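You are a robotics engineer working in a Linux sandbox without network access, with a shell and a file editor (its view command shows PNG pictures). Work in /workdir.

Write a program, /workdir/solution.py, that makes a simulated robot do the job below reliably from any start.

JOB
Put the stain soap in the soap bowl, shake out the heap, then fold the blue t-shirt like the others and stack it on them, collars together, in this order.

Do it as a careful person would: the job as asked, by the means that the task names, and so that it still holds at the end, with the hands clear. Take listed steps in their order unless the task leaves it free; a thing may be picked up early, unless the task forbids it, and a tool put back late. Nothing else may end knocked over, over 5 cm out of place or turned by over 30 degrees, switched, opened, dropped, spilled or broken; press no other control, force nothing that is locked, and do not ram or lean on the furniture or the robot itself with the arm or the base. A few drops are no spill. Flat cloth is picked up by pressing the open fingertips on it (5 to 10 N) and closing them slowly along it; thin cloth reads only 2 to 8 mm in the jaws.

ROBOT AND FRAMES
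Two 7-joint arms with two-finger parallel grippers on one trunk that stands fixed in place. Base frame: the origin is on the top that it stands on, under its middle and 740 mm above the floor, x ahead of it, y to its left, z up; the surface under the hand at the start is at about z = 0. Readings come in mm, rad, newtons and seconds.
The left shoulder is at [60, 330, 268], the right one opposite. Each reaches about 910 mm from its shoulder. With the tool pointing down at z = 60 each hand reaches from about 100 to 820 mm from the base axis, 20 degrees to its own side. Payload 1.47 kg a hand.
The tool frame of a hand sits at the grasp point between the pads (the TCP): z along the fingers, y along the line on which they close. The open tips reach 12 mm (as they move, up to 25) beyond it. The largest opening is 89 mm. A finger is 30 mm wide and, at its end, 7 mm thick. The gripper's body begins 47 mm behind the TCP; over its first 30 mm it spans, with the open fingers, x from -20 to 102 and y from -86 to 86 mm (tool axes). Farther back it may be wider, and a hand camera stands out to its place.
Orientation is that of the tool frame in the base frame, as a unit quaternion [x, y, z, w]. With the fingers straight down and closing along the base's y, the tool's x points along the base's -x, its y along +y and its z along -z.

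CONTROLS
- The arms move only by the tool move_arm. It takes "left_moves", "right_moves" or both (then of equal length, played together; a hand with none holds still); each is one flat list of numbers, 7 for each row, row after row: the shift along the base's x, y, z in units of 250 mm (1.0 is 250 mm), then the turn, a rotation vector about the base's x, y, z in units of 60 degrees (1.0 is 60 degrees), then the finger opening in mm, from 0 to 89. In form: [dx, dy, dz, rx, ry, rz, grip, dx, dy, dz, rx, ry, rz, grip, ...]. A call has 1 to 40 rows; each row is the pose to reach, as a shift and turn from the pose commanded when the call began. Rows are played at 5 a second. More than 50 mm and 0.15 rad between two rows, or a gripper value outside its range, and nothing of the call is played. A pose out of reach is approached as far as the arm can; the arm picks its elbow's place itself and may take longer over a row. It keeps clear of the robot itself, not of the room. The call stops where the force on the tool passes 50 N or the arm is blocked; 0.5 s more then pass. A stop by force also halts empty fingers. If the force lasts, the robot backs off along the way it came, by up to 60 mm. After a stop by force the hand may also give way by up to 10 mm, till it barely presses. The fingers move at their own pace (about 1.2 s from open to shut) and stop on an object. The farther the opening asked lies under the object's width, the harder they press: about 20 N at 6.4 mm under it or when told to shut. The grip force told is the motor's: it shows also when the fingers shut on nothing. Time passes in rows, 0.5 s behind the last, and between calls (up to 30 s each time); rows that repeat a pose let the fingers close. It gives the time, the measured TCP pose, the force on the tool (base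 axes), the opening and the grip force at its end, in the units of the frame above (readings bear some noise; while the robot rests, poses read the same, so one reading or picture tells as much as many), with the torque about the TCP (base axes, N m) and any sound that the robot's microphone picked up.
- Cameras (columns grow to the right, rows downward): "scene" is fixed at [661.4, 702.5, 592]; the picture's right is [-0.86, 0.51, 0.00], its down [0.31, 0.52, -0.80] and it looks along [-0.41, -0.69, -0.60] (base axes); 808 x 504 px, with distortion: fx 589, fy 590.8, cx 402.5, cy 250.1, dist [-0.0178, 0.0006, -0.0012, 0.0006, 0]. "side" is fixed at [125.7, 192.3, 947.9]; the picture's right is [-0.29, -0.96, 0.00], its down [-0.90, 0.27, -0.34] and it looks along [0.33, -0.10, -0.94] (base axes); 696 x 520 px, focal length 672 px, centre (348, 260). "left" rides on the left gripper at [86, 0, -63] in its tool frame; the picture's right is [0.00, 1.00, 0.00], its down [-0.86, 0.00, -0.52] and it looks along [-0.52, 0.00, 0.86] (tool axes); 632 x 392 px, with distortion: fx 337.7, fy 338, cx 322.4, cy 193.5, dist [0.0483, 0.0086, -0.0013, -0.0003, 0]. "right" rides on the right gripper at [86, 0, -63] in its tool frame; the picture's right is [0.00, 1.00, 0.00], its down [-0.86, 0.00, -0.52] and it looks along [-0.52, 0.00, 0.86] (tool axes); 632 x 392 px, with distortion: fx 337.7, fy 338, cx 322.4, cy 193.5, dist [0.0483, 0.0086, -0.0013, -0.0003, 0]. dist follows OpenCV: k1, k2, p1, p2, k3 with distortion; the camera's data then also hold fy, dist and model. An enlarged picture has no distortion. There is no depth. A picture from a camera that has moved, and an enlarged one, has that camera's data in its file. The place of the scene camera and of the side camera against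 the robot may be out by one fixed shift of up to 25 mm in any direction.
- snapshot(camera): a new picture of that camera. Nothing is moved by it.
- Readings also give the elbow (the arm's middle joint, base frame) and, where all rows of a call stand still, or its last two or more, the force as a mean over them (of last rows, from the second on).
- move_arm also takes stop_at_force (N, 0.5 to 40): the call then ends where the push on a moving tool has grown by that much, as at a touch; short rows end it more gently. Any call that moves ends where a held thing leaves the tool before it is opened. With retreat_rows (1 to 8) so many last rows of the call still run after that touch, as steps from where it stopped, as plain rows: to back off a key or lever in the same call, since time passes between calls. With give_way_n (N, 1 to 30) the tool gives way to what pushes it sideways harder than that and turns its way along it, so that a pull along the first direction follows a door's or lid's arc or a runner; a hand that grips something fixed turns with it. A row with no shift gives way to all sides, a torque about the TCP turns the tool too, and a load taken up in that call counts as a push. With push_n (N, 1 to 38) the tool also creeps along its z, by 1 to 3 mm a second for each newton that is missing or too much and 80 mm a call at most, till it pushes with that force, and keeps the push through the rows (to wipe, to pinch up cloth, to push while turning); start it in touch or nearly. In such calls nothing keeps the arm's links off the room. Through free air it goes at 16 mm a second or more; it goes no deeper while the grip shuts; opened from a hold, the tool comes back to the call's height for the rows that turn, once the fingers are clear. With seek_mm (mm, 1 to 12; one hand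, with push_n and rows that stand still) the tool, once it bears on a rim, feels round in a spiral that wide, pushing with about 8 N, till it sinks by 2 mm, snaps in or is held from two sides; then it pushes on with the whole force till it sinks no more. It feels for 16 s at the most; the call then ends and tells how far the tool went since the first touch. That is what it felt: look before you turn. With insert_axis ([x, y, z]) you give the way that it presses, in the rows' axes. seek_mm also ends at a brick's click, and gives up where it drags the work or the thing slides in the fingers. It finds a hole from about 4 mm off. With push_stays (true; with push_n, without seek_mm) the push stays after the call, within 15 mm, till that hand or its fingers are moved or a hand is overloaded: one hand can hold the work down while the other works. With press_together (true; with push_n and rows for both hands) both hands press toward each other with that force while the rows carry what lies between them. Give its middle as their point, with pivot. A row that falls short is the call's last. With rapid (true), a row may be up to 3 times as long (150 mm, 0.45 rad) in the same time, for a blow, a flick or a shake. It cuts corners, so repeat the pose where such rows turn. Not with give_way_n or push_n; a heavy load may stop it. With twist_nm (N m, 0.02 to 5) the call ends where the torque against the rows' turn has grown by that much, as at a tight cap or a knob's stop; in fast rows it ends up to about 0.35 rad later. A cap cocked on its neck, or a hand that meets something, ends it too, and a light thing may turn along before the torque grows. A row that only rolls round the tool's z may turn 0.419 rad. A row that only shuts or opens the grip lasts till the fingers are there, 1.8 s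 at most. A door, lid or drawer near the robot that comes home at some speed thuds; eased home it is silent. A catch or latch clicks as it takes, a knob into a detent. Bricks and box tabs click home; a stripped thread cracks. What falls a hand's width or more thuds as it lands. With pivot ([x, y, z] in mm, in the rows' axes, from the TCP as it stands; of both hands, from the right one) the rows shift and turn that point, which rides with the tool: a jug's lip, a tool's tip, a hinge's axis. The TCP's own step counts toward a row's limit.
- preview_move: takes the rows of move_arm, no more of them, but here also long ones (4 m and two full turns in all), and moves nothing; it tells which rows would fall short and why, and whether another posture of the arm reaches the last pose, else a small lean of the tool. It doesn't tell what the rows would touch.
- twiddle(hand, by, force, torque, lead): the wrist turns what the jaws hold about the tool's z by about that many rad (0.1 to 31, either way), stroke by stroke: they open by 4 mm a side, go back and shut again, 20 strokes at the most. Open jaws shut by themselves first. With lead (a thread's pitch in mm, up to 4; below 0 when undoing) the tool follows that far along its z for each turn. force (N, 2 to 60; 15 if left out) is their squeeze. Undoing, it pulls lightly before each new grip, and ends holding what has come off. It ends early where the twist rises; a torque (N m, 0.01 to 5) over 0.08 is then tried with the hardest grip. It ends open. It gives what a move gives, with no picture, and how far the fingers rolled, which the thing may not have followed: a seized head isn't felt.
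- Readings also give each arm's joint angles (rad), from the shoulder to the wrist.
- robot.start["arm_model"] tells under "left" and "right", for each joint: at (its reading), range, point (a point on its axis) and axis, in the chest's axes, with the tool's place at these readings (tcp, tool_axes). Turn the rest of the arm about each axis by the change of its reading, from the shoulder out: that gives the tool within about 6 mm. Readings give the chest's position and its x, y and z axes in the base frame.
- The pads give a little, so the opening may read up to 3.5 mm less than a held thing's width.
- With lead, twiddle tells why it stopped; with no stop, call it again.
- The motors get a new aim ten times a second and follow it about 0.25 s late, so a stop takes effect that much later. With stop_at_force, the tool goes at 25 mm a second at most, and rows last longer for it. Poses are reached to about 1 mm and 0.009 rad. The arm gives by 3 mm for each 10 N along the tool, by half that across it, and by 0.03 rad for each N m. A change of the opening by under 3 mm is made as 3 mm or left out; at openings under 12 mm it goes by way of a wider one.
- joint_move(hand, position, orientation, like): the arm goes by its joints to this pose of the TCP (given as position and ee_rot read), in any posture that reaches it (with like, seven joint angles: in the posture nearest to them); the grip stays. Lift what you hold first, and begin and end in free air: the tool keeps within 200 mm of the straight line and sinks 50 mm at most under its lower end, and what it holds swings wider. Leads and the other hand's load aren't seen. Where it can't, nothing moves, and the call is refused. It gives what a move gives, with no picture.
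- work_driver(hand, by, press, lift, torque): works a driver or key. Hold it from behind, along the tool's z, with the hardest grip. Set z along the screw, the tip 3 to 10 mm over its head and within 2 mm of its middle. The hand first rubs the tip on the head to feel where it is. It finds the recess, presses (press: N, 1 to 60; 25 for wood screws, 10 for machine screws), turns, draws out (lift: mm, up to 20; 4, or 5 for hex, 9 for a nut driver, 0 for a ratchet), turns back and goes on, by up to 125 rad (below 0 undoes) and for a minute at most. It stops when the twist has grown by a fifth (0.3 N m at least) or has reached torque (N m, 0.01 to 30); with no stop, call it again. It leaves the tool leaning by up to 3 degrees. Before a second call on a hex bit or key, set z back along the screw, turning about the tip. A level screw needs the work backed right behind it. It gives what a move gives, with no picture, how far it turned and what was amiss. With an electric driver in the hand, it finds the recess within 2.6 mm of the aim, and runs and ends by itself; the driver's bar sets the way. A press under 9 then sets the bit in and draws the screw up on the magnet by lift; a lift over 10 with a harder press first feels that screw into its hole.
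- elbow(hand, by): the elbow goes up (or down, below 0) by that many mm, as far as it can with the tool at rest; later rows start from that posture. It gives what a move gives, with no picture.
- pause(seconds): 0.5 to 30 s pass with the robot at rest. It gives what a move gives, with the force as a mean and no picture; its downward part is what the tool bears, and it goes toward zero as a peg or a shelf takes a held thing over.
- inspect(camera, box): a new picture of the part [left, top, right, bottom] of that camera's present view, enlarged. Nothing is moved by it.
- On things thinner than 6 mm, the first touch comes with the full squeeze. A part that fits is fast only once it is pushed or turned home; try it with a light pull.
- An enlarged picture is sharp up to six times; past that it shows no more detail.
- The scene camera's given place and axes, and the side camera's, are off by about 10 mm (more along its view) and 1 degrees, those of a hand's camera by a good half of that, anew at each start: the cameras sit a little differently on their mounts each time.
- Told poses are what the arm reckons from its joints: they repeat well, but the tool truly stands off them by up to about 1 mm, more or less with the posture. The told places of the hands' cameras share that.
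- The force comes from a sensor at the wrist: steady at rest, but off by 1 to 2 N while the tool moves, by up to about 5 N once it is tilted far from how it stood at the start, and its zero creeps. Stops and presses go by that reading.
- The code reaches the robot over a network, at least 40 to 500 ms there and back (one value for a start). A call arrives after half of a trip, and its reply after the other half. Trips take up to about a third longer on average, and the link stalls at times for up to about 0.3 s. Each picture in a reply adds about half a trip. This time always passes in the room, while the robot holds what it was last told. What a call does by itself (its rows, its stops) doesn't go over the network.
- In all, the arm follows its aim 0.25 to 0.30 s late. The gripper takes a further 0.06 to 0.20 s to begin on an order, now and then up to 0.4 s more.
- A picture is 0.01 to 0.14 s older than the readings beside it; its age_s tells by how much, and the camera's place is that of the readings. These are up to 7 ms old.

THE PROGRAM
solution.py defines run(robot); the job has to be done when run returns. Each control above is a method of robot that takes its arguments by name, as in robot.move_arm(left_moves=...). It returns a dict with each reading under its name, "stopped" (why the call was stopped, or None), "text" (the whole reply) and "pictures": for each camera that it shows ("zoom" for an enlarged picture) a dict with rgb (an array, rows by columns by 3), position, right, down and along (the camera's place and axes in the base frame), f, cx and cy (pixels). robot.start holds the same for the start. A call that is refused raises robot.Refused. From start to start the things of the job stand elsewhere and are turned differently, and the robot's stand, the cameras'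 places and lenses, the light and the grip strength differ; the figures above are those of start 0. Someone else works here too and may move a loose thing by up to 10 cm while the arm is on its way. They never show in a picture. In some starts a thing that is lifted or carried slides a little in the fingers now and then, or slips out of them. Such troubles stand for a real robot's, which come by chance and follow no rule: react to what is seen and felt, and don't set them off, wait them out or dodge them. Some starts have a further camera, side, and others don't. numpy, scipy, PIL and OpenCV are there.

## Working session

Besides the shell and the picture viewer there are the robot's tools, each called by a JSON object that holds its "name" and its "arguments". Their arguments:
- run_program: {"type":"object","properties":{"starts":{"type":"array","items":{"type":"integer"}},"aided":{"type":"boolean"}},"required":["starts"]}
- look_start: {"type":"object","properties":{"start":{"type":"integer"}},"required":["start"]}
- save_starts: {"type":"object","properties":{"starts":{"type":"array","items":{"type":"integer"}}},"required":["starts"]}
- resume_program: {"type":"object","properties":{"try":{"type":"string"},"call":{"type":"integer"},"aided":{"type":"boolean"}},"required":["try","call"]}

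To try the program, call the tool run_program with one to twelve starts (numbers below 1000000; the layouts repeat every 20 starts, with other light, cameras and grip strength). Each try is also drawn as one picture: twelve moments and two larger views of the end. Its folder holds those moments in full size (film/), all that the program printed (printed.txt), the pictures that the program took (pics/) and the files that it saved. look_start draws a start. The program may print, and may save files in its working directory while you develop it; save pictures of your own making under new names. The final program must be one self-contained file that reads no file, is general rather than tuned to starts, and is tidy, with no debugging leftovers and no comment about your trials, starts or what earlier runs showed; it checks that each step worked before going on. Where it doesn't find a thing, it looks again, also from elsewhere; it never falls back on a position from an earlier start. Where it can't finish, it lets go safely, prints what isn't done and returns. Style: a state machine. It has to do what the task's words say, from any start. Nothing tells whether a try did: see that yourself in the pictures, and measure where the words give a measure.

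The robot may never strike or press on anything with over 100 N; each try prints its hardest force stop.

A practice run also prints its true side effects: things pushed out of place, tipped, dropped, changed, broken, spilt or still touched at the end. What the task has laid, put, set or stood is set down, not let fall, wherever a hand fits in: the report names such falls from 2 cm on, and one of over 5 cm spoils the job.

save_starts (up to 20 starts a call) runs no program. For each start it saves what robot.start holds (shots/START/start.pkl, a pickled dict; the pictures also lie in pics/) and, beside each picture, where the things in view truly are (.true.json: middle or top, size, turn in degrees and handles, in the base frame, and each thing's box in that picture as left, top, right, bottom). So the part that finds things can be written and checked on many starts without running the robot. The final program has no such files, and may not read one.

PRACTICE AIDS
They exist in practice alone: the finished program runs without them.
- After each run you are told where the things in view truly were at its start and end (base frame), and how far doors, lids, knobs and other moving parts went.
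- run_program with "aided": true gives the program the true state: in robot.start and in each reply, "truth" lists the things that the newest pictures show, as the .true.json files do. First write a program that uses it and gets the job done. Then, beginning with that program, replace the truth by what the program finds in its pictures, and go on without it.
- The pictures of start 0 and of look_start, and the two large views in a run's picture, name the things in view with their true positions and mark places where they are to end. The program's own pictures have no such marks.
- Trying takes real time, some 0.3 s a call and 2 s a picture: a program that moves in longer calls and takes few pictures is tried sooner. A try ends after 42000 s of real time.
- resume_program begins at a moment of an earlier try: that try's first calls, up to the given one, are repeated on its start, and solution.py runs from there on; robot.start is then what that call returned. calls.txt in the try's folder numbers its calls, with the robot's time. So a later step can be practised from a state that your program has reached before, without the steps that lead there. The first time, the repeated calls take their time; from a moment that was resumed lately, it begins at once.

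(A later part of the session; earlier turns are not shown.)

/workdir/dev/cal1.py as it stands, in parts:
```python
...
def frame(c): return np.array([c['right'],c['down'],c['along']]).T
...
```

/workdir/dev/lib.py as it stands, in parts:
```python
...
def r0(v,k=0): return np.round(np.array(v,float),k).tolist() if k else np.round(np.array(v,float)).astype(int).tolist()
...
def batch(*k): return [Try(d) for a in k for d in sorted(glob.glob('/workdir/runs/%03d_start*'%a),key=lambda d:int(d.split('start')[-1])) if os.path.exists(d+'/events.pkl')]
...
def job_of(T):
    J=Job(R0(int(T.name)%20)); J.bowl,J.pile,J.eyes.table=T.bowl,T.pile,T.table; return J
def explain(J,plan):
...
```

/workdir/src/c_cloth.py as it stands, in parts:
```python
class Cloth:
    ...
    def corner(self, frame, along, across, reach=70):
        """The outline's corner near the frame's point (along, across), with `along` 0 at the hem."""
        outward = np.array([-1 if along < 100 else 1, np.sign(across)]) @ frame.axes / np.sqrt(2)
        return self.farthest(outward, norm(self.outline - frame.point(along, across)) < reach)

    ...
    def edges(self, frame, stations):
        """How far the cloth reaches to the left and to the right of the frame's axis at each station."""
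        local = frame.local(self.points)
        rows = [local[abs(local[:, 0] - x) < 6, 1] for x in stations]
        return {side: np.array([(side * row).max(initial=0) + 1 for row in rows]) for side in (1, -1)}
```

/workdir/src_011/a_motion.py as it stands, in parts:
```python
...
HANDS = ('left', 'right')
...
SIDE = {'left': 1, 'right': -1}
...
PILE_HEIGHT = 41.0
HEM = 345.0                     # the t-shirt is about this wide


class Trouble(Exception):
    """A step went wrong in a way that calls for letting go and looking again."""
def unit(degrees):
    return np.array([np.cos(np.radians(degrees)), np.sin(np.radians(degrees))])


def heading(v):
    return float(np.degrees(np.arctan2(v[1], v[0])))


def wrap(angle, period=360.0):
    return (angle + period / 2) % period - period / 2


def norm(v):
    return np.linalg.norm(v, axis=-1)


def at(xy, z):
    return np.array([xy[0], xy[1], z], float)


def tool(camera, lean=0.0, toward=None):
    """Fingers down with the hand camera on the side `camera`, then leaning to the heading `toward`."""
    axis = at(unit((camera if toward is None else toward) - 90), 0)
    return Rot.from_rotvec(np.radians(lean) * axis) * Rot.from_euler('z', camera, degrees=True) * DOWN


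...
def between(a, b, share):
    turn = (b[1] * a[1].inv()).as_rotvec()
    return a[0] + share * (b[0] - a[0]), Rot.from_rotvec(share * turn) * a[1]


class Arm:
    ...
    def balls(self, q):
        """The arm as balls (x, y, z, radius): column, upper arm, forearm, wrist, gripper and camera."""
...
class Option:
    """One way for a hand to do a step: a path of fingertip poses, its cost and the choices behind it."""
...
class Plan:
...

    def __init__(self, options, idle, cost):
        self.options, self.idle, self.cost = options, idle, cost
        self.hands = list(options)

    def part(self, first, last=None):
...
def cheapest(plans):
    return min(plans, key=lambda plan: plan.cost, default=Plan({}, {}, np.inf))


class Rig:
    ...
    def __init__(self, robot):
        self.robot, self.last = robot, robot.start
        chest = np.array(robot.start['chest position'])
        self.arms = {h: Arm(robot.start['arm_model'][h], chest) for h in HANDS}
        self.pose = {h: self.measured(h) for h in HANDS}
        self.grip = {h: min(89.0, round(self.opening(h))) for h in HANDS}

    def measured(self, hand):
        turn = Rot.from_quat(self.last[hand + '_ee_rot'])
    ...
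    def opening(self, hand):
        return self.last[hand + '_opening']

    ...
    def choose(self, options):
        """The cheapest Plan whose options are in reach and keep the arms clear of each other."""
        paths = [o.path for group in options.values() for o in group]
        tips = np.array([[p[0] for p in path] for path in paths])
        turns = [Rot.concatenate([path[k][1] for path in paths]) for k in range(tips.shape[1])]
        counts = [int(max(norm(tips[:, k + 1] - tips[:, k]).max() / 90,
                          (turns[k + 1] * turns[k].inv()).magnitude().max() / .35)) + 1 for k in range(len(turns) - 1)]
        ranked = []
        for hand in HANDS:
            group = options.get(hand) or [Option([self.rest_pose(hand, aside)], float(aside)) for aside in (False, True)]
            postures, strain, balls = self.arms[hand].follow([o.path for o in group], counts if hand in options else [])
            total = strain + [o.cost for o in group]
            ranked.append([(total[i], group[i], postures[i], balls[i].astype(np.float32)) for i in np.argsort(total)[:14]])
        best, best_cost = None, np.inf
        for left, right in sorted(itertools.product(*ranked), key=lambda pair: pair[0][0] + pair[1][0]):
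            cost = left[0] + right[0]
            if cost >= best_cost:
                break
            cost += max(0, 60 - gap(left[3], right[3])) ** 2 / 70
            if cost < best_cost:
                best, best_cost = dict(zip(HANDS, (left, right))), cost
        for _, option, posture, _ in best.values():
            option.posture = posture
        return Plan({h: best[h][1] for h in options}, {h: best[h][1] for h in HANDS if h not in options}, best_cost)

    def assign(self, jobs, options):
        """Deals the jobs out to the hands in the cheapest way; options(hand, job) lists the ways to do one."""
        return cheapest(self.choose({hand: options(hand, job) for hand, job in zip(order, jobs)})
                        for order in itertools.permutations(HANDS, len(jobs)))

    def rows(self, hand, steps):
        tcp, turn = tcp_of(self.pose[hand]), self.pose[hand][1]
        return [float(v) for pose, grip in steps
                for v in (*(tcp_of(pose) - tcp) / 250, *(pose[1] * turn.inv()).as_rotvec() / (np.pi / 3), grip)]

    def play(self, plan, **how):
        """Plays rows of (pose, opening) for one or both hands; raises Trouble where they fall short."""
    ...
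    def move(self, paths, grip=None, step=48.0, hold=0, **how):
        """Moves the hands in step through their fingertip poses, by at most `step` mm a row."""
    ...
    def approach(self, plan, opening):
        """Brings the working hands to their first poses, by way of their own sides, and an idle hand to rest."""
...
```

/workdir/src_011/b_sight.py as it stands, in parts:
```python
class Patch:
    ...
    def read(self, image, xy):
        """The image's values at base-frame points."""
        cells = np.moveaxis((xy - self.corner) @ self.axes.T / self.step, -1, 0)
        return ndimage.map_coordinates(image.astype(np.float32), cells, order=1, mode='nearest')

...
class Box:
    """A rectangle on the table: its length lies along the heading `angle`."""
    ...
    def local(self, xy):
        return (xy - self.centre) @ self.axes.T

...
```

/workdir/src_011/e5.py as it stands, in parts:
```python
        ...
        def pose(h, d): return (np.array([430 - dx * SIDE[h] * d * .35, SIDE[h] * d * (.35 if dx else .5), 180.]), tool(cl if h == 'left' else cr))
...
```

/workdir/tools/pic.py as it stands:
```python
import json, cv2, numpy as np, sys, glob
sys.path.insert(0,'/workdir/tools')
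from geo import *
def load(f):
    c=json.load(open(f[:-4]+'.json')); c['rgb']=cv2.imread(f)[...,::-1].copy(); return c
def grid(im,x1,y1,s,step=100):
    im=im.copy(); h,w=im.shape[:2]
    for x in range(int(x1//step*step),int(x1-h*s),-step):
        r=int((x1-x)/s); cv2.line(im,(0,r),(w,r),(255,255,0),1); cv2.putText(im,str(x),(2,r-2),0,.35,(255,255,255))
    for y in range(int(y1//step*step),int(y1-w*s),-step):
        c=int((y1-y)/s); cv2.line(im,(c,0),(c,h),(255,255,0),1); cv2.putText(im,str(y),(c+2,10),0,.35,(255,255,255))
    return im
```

View /workdir/view/a.png

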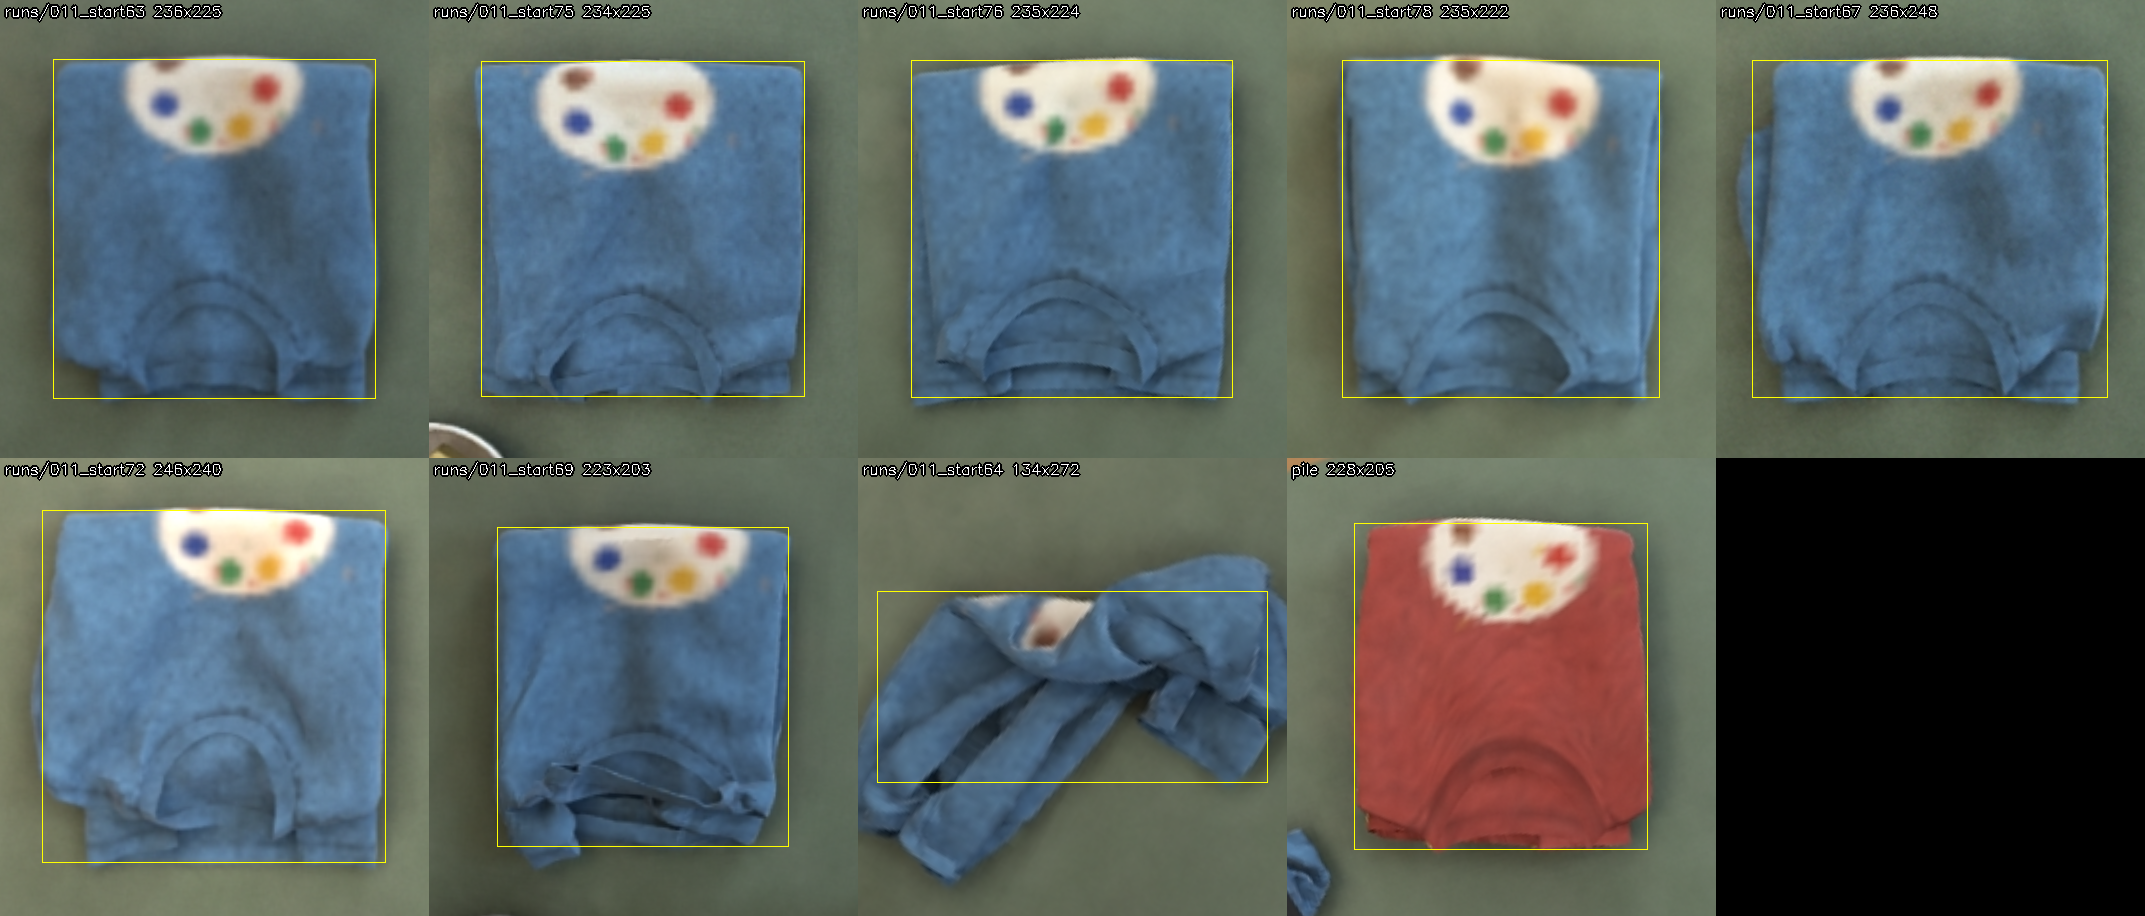

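```bash
cd /workdir; cp -r src src_013; python - <<'E'
s=open('src/a_motion.py').read()
s=s.replace('''HEM = 345.0                     # the t-shirt is about this wide
''','''HEM = 345.0                     # the t-shirt is about this wide
CLEAR = 38.0                    # a pinch keeps this far from the bowl and the pile
''')
s=s.replace('''    def __init__(self, options, idle, cost):
        self.options, self.idle, self.cost = options, idle, cost
        self.hands = list(options)
''','''    def __init__(self, options, idle, cost, choice=None):
        self.options, self.idle, self.cost, self.choice = options, idle, cost, choice
        self.hands = list(options)
''')
s=s.replace('''        self.grip = {h: min(89.0, round(self.opening(h))) for h in HANDS}
''','''        self.grip = {h: min(89.0, round(self.opening(h))) for h in HANDS}
        self.obstacles = []                         # each is a function for the distance from its outline, and its height
''')
s=s.replace('''            total = strain + [o.cost for o in group]
''','''            total, low = strain + [o.cost for o in group], balls[:, :, 17:]
            for outside, height in self.obstacles:
                room = np.hypot(np.maximum(outside(low[..., :2]), 0), np.maximum(low[..., 2] - height, 0)) - low[..., 3]
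                total += 4 * np.maximum(CLEAR - 24 - room.min((1, 2)), 0)
''')
s=s.replace("for h in HANDS if h not in options}, best_cost)","for h in HANDS if h not in options}, best_cost, options)")
s=s.replace('''    def rows(self, hand, steps):''','''    def refine(self, plan, option, spread):
        """Improves a plan by trying options near its own; option(hand, x) makes one from a vector of numbers."""
        rng = np.random.default_rng(0)
        for scale in np.geomspace(1.3, .4, 12):
            steps = lambda: scale * spread * rng.normal(size=(13, len(spread))) * (rng.random((13, len(spread))) < .4)
            plan = self.choose({h: [o] + [option(h, o.x + step) for step in steps()] for h, o in plan.options.items()})
        return plan

    def rows(self, hand, steps):''')
s+='''
    def begin(self, plan, opening):
        """Approaches a plan's first poses; takes other options for a hand whose path fails the robot's own preview."""
        first = plan
        for _ in range(8):
            self.approach(plan, opening)
            rows = {h + '_moves': self.rows(h, [(pose, self.grip[h]) for pose in path]) for h, path in plan.part(1).items()}
            try:
                told = self.robot.preview_move(**rows)['text']
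            except self.robot.Refused:
                return plan
            short = [hand for hand in plan.hands if hand + ' hand would fall short' in told]
            if not short:
                return plan
            for hand in short:
                plan.options[hand].cost += 100
            plan = self.choose(plan.choice)
            if plan.cost > first.cost + 40:
                break
        self.approach(first, opening)
        return first
'''
open('src/a_motion.py','w').write(s)
E
cat > src/d_hands.py <<'E'


LEANS = ((0, 0), (20, 2), (35, 6), (-15, 3))        # leans of the tool about the closing line, with their costs
FEASIBLE = 40.0                                     # a plan that costs more is not carried out


class Style:
    """How cloth is pinched and let go; lengths in mm."""

    def __init__(self, bite, thick=3.0, land=12.0, loss=0.0, follow=45.0, rise=3.0, diagonal=False):
        self.bite, self.diagonal = bite, diagonal   # the jaws' opening; whether they close across a corner
        self.thick, self.land = thick, land         # the cloth's height at the pinch; the fingertips' at the end
        self.loss = loss                            # the length that the pinch gathers up
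        self.follow, self.rise = follow, rise       # how far the loosened fingers go on, and up

    def pinch(self, edge, out, side=None):
        """The point and closing heading for an edge facing `out`, by a corner on its `side` if there is one."""
        inset = self.bite / 2 - 7
        if side is None:
            return edge - inset * out, heading(out)
        return edge - inset * out - 17 * side, heading(out + self.diagonal * side)


HEAP = Style(45, thick=15, land=14, follow=0)
FETCH = Style(45, thick=45, land=25, follow=0)
HEM_LAY = Style(45, land=12, follow=20)
FLAP_HEM = Style(45, land=12, loss=36)
FLAP_SLEEVE = Style(45, thick=5, land=20, loss=20)
HALF = Style(45, thick=10, land=24, loss=15, diagonal=True)
PACKET = Style(70, thick=18, land=PILE_HEIGHT + 27, loss=32, follow=40, rise=30)


def touching(xy, z, turn, opening=0.0):
    """The pose in which the lowest corner of a fingertip is at height z."""
    x, y, _ = abs(turn.as_matrix()[2])
    return at(xy, z + 13 * x + (opening / 2 + 5) * y), turn


def backed(pose, by):
    """The pose drawn back along the fingers."""
    return pose[0] - by * pose[1].apply([0, 0, 1]), pose[1]


def leaving(xy, way, turn, style):
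    """The last poses of a path: down, on along `way` while the cloth slides out, and up."""
    end = xy + style.follow * way
    return [touching(xy, style.land, turn, 16), touching(end, style.land + style.rise, turn, 16), (at(end, style.land + 110), turn)]


class Hands:
    """Plans and carries out the ways of handling the shirt."""

    def __init__(self, rig):
        self.rig = rig

    def clear_of(self, pinch):
        """The pinch, moved away from the bowl and the pile as far as the fingers need."""
        point, closing = pinch
        for outside, _ in self.rig.obstacles:
            away = outside(point + np.eye(2)) - outside(point)
            point = point + np.clip(CLEAR - outside(point), 0, 60) * away
        return point, closing

    def take(self, plan):
        """Presses the open fingertips on the cloth and shuts them; gives the plan as it is then followed."""
        rig = self.rig
        plan = rig.begin(plan, max(o.style.bite for o in plan.options.values()))
        rig.move({h: [(o.path[1][0] + [0, 0, o.style.thick + 4], o.path[1][1])] for h, o in plan.options.items()})
        wait = 4 + int(max(o.style.thick for o in plan.options.values()) / 4)
        rig.play({h: [(rig.pose[h], rig.grip[h])] * wait + [(rig.pose[h], 0)] for h in plan.hands}, push_n=7)
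        if any(rig.pose[h][0][2] - o.path[1][0][2] > max(o.style.thick, 17) for h, o in plan.options.items()):
            raise Trouble('the fingers did not get down')
        self.check_hold(plan)
        return plan

    def check_hold(self, plan):
        if min(self.rig.opening(hand) for hand in plan.hands) < .8:
            raise Trouble('no cloth in the jaws')

    def release(self, ends):
        """Loosens the jaws at the first of three poses, lets the cloth slide out up to the second and rises."""
        rows = {}
        for hand, (first, second, third) in ends.items():
            loose = max(self.rig.opening(hand) + 11, 16)
            rows[hand] = ([(first, loose), (between(first, second, .5), loose), (second, loose), (second, loose + 14)]
                          + [(between(second, third, k / 3), loose + 14) for k in (1, 2, 3)])
        self.rig.play(rows)

    def carry_out(self, plan, pause=None):
        """Pinches, follows the paths, with a stop before the pose `pause` for the cloth to hang still, and lets go."""
        plan = self.take(plan)
        for first, last in ((2, pause), (pause, -2)) if pause else ((2, -2),):
            self.rig.move(plan.part(first, last), step=35)
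            self.check_hold(plan)
        self.release(plan.part(-3))

    def lay_path(self, hand, way, spot, span, style):
        """Picks up a point, hangs the shirt out and draws it down over the table toward the spot."""
        point, camera, lean, turn, pitch, last_lean, far = way
        over = lambda along, z: at(spot.point(along, SIDE[hand] * span / 2), z)
        bearing = heading(over(350, 0)[:2] - self.rig.arms[hand].base)
        toward = bearing - np.clip(wrap(bearing - spot.angle), -20, 20)
        first, high, last = tool(camera, lean), tool(camera + turn, pitch, toward), tool(camera + turn, last_lean)
        return [(at(point, 170), first), touching(point, 0, first), (at(point, 170), first), (over(250, 610), high),
                (over(far, 540), high), (over(far - 40, 420), high), (over(250, 170), tool(camera + turn, 20, toward)),
                (over(80, 50), last)] + leaving(over(10, 0)[:2], -spot.axes[0], last, style)

    def plan_lay(self, pinches, spot, style, span=None):
        """The pinches are the left hand's and the right one's: with a span the hem's corners, else any two points."""
        turn = wrap(spot.angle + 90 - heading(pinches[0][0] - pinches[1][0]))

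        def options(hand, pinch, far):
            (point, closing), found = self.clear_of(pinch), []
            for flip, (lean, cost), (last, more), pitch, extra in itertools.product(
                    (90, -90), LEANS, LEANS[::3], (40, 58), (0,) if span else (0, 45, -45)):
                way = point, closing + flip, lean, turn + extra, pitch, last, far
                cost += more + abs(extra) / 20 + (540 - far) / 20 * bool(span) + max(abs(turn) - 100, 0) / 2
                found.append(Option(self.lay_path(hand, way, spot, span or 450, style), cost, way=way, style=style, span=span))
            return found

        return cheapest(self.rig.choose({hand: options(hand, pinch, far) for hand, pinch in zip(HANDS, pinches)})
                        for far in ((540, 460) if span else (480,)) if abs(turn) <= 140)

    def lay(self, plan, spot):
        """Lifts the shirt by two points, pulls it taut, shakes it and lays it down."""
        rig, plan = self.rig, self.take(plan)
        part = lambda width, first, last=None: {h: self.lay_path(h, o.way, spot, width, o.style)[first:last]
                                                for h, o in plan.options.items()}
        apart, span = lambda: norm(rig.pose['left'][0] - rig.pose['right'][0]), plan.options['left'].span
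        rig.move(part(span or min(apart() + 70, 400), 2, 4), step=80)
        self.check_hold(plan)
        if not span:
            rig.move(part(465, 3, 4), stop_at_force=2.5)
            span = apart() - 15
        swings = [at(along * spot.axes[0], z) for along, z in ((0, 0), (70, -40), (-50, -10), (70, -40), (-50, -10), (70, -40), (0, 0))]
        rig.play({h: [((pose[0] + swing, pose[1]), 0) for swing in swings] for h, (pose,) in part(span, 3, 4).items()}, rapid=True)
        self.check_hold(plan)
        rig.move(part(span, 4, 9), step=70)
        self.release(part(span, 8))

    def plan_fetch(self, point, z, spot):
        """One hand lifts the shirt by a point at height z and draws it down over the spot."""
        def options(hand, _):
            found, base = [], self.rig.arms[hand].base
            for turn, (lean, cost) in itertools.product((0, 45, -45, 90, -90), LEANS):
                first = tool(heading(point - base) + turn, lean, heading(point - base))
                high, last = (tool(heading(spot.point(300, 0) - base), k) for k in (35, 10))
                path = [(at(point, z + 170), first), touching(point, z, first), (at(point, z + 200), first),
                        (at(point, 520), tool(heading(point - base) + turn, 40, heading(point - base))), (at(spot.point(300, 0), 520), high)]
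                found.append(Option(path + leaving(spot.point(140, 0), -spot.axes[0], last, FETCH), cost + abs(turn) / 45, style=FETCH))
            return found

        return self.rig.assign([point], options)

    def plan_fold(self, jobs):
        """Each job (pinch, landing point, style) takes cloth over a fold line in an arc."""
        def options(hand, job):
            (start, closing), end, style = job
            radius, way, found = norm(end - start) / 2, (end - start) / norm(end - start), []
            turn = -2 * wrap(closing - heading(way), 180) * style.diagonal
            for flip, (lean, cost), (last_lean, more) in itertools.product((90, -90), LEANS, LEANS):
                first, last = tool(closing + flip, lean), tool(closing + flip + turn, last_lean)
                arc = [(at(start + (end - start) * s, 8 + radius * k + style.land * s), between((start, first), (end, last), s)[1])
                       for s, k in ((.12, .4), (.35, .7), (.6, .66), (.85, .3))]
                path = [(at(start, 130), first), touching(start, 0, first)] + arc + leaving(end, way, last, style)
                found.append(Option(path, cost + more, style=style))
            return found

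        return self.rig.assign(jobs, options)

    def plan_carry(self, packet, edges, pile):
        """Hangs the packet from two points of its collar end and lays it on the pile, fold first.

        At the pinch, at the touch-down and at the end each tool has a tilt toward the fold, a roll and a twist.
        Where the pile's far edge is out of reach, the packet hangs askew and touches down with one corner."""
        sides = dict(zip(HANDS, (1, -1) if abs(wrap(pile.angle)) < 60 else (-1, 1)))
        toward = sides[max(HANDS, key=lambda hand: norm(pile.centre - self.rig.arms[hand].base))]
        wanted, spread = np.array([12, 0, 0, 25, 0, 0, 22, 0, 0]), np.array([5, 9, 9, 22, 25, 14, 18, 22, 12])

        def option(hand, x, skew):
            def turn(frame, tilt, roll, twist):
                return tool(frame.angle + 90 * sides[hand] + twist, np.hypot(tilt, roll), frame.angle + heading((tilt, roll)))

            def hung(share, rise):
                ahead = unit(pile.angle + toward * skew * share)
                hanging = share * max((pile.point(packet.length / 2, k * packet.width / 2) - end) @ ahead for k in (1, -1))
                return at(end + hanging * ahead, PILE_HEIGHT + hanging + rise), turn(pile, *(share * x[3:6] + (1 - share) * x[6:]))

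            start = PACKET.pinch(edges[sides[hand]], -packet.axes[0])[0]
            along, across = packet.local(start) + [PACKET.loss, 0]
            end, length, first = pile.point(along, across), packet.length / 2 - along, turn(packet, *x[:3])
            lifted, over = (at(start + length * packet.axes[0], length + 40), turn(packet, 20, *x[1:3])), hung(1, 45)
            middle = between(lifted, over, .5)
            path = [(at(start, 140), first), touching(start, 0, first), (at(start + 15 * packet.axes[0], 45), first), lifted,
                    (middle[0] + [0, 0, 30], middle[1]), over, hung(1, 0), hung(.5, 12)]
            off = (x - wanted - [0, 0, 0, 0, 0, x[2], 0, 0, x[2]]) / spread
            return Option(path + leaving(end, -pile.axes[0], turn(pile, *x[6:]), PACKET), off @ off + skew / 4, x=x, style=PACKET, skew=skew)

        def guesses(hand):
            leans = []
            for along in (packet.length / 2, 60 - packet.length / 2):
                out = pile.point(along, 74 * sides[hand]) - self.rig.arms[hand].base
                leans.append(np.clip((norm(out) - 665) / 3.2, 15, 70) * unit(heading(out) - pile.angle))
            return [np.r_[8, 0, twist, *(leans[0] + [more, 0]), twist, *(leans[1] + [more, 0]), twist]
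                    for twist in (0, 20, -20) for more in (0, 15)]

        plans = []
        for skew in (0, 12, 24):
            if cheapest(plans).cost > 20 + skew / 2:
                plan = self.rig.choose({h: [option(h, x, skew) for x in guesses(h)] for h in HANDS})
                plans.append(self.rig.refine(plan, lambda hand, x: option(hand, x, skew), spread))
        return cheapest(plans)
E
cat > dev/t_carry.py <<'E'
exec(open('/workdir/dev/lib.py').read())
for T in sorted(batch(9,10),key=lambda T:int(T.name)%20):
    i=int(T.name)%20
    if str(i) not in sys.argv[1:]: continue
    J=job_of(T); P=Box((305,-20),0,236,215) if i not in(2,12) else Box((410,-90),90,236,215); t=time.time()
    J.rig.obstacles=[(T.pile.outside,41)]
    p=J.hands.plan_carry(P,{s:P.point(-118,s*74) for s in(1,-1)},T.pile)
    print(i,'%.0fs'%(time.time()-t),r0([*T.pile.centre,T.pile.angle]),'cost',r0(p.cost),'skew',p.options['left'].skew,{h[0]:(r0(o.cost),r0(o.x)) for h,o in p.options.items()},flush=True)
    if 'x' in sys.argv: explain(J,p)
E
(python dev/t_carry.py 0 1 3 4 5 6 7 8 9 10 > /tmp/a.txt 2>&1 &  python dev/t_carry.py 11 13 14 15 16 17 18 19 2 12 > /tmp/b.txt 2>&1; wait); cat /tmp/a.txt /tmp/b.txt
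```

```text
0 1s [482, -266, -11] cost 17 skew 0 {'l': (3, [5, 0, -7, 29, -6, -6, 14, -3, -7]), 'r': (2, [7, 1, -1, 13, 5, -10, 15, 5, 0])}
1 1s [520, -167, -3] cost 16 skew 0 {'l': (1, [8, 0, -7, 19, -10, -6, 26, 1, -7]), 'r': (2, [7, 1, -1, 13, 6, -10, 14, 7, 0])}
3 3s [521, -513, 6] cost 42 skew 24 {'l': (19, [6, -5, -8, 34, -55, -7, 25, -47, -16]), 'r': (8, [7, -3, 4, 29, -1, -3, 12, -7, 5])}
4 1s [477, -320, -18] cost 18 skew 0 {'l': (3, [8, 0, -11, 38, -13, -11, 12, 2, -9]), 'r': (2, [7, 1, -1, 13, 5, -10, 15, 5, 0])}
5 3s [492, -532, 23] cost 39 skew 0 {'l': (18, [6, -5, -8, 12, -64, -7, 2, -56, -16]), 'r': (2, [6, -2, 1, 13, -9, 0, 27, -12, 0])}
6 1s [478, -395, -11] cost 21 skew 0 {'l': (7, [5, -5, -11, 48, -28, -26, 21, -5, -11]), 'r': (3, [7, -2, 6, 15, -2, 5, 14, 12, -5])}
7 2s [431, -472, 20] cost 28 skew 0 {'l': (13, [7, 2, -16, 2, -47, -21, -4, -30, -23]), 'r': (2, [6, 3, 0, 16, 2, -3, 28, 5, 1])}
8 3s [481, -516, -13] cost 47 skew 24 {'l': (16, [8, -1, -15, 52, -47, -19, 20, -29, -18]), 'r': (8, [6, 2, 4, 21, 0, 2, 28, 9, 1])}
9 3s [479, -443, -18] cost 31 skew 24 {'l': (9, [8, 0, -7, 50, -19, -12, 30, -5, -3]), 'r': (8, [6, 2, 4, 17, 2, 2, 19, 12, 1])}
10 1s [485, -384, 7] cost 21 skew 0 {'l': (7, [5, -2, -12, 14, -38, -11, 10, -10, -19]), 'r': (3, [6, -1, 1, 17, -22, 0, 13, 6, 0])}
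2 4s [801, 226, 87] cost 54 skew 24 {'l': (21, [5, -3, -4, 41, -25, -7, -32, -33, -3]), 'r': (19, [5, -15, 5, 59, -47, 16, 35, -25, 0])}
11 3s [513, -505, 11] cost 36 skew 12 {'l': (18, [6, -5, -15, 17, -56, -16, 7, -44, -8]), 'r': (5, [7, -2, 4, 25, -9, 1, 24, 11, 1])}
12 4s [835, 186, 98] cost 67 skew 24 {'l': (26, [7, 3, 0, -8, -23, -7, -40, -38, 9]), 'r': (18, [9, -13, -11, 24, -50, -27, 38, -25, -18])}
13 3s [476, -526, -6] cost 43 skew 24 {'l': (19, [6, -5, -10, 45, -58, -21, 30, -34, -19]), 'r': (8, [7, -2, 4, 19, 9, -7, 13, -4, 5])}
14 3s [436, -477, -11] cost 29 skew 12 {'l': (11, [7, -5, -11, 33, -49, -17, 22, -19, -8]), 'r': (5, [7, -2, 5, 15, 0, 8, 13, -12, 0])}
15 3s [508, -482, 14] cost 29 skew 0 {'l': (13, [5, -7, -10, 21, -54, -18, 4, -34, -23]), 'r': (2, [7, -5, 6, 29, -7, 0, 26, -2, 6])}
16 1s [508, -198, -20] cost 16 skew 0 {'l': (2, [5, 0, -2, 29, -10, -5, 18, -4, -3]), 'r': (2, [8, 3, 3, 29, 6, 1, 13, 10, 0])}
17 1s [510, -367, -15] cost 21 skew 0 {'l': (6, [5, -2, -12, 51, -22, -12, 19, 0, -14]), 'r': (3, [7, -1, 3, 15, -16, 8, 14, 12, 0])}
18 1s [446, -241, 28] cost 18 skew 0 {'l': (4, [8, 0, -8, 11, -7, -6, -3, 0, -14]), 'r': (1, [8, 1, 4, 33, -4, 6, 20, 7, 7])}
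19 2s [509, -407, -14] cost 28 skew 12 {'l': (11, [1, -5, -5, 45, -28, -9, 24, 1, -10]), 'r': (5, [8, -3, 4, 30, -1, 11, 9, 10, 5])}
```

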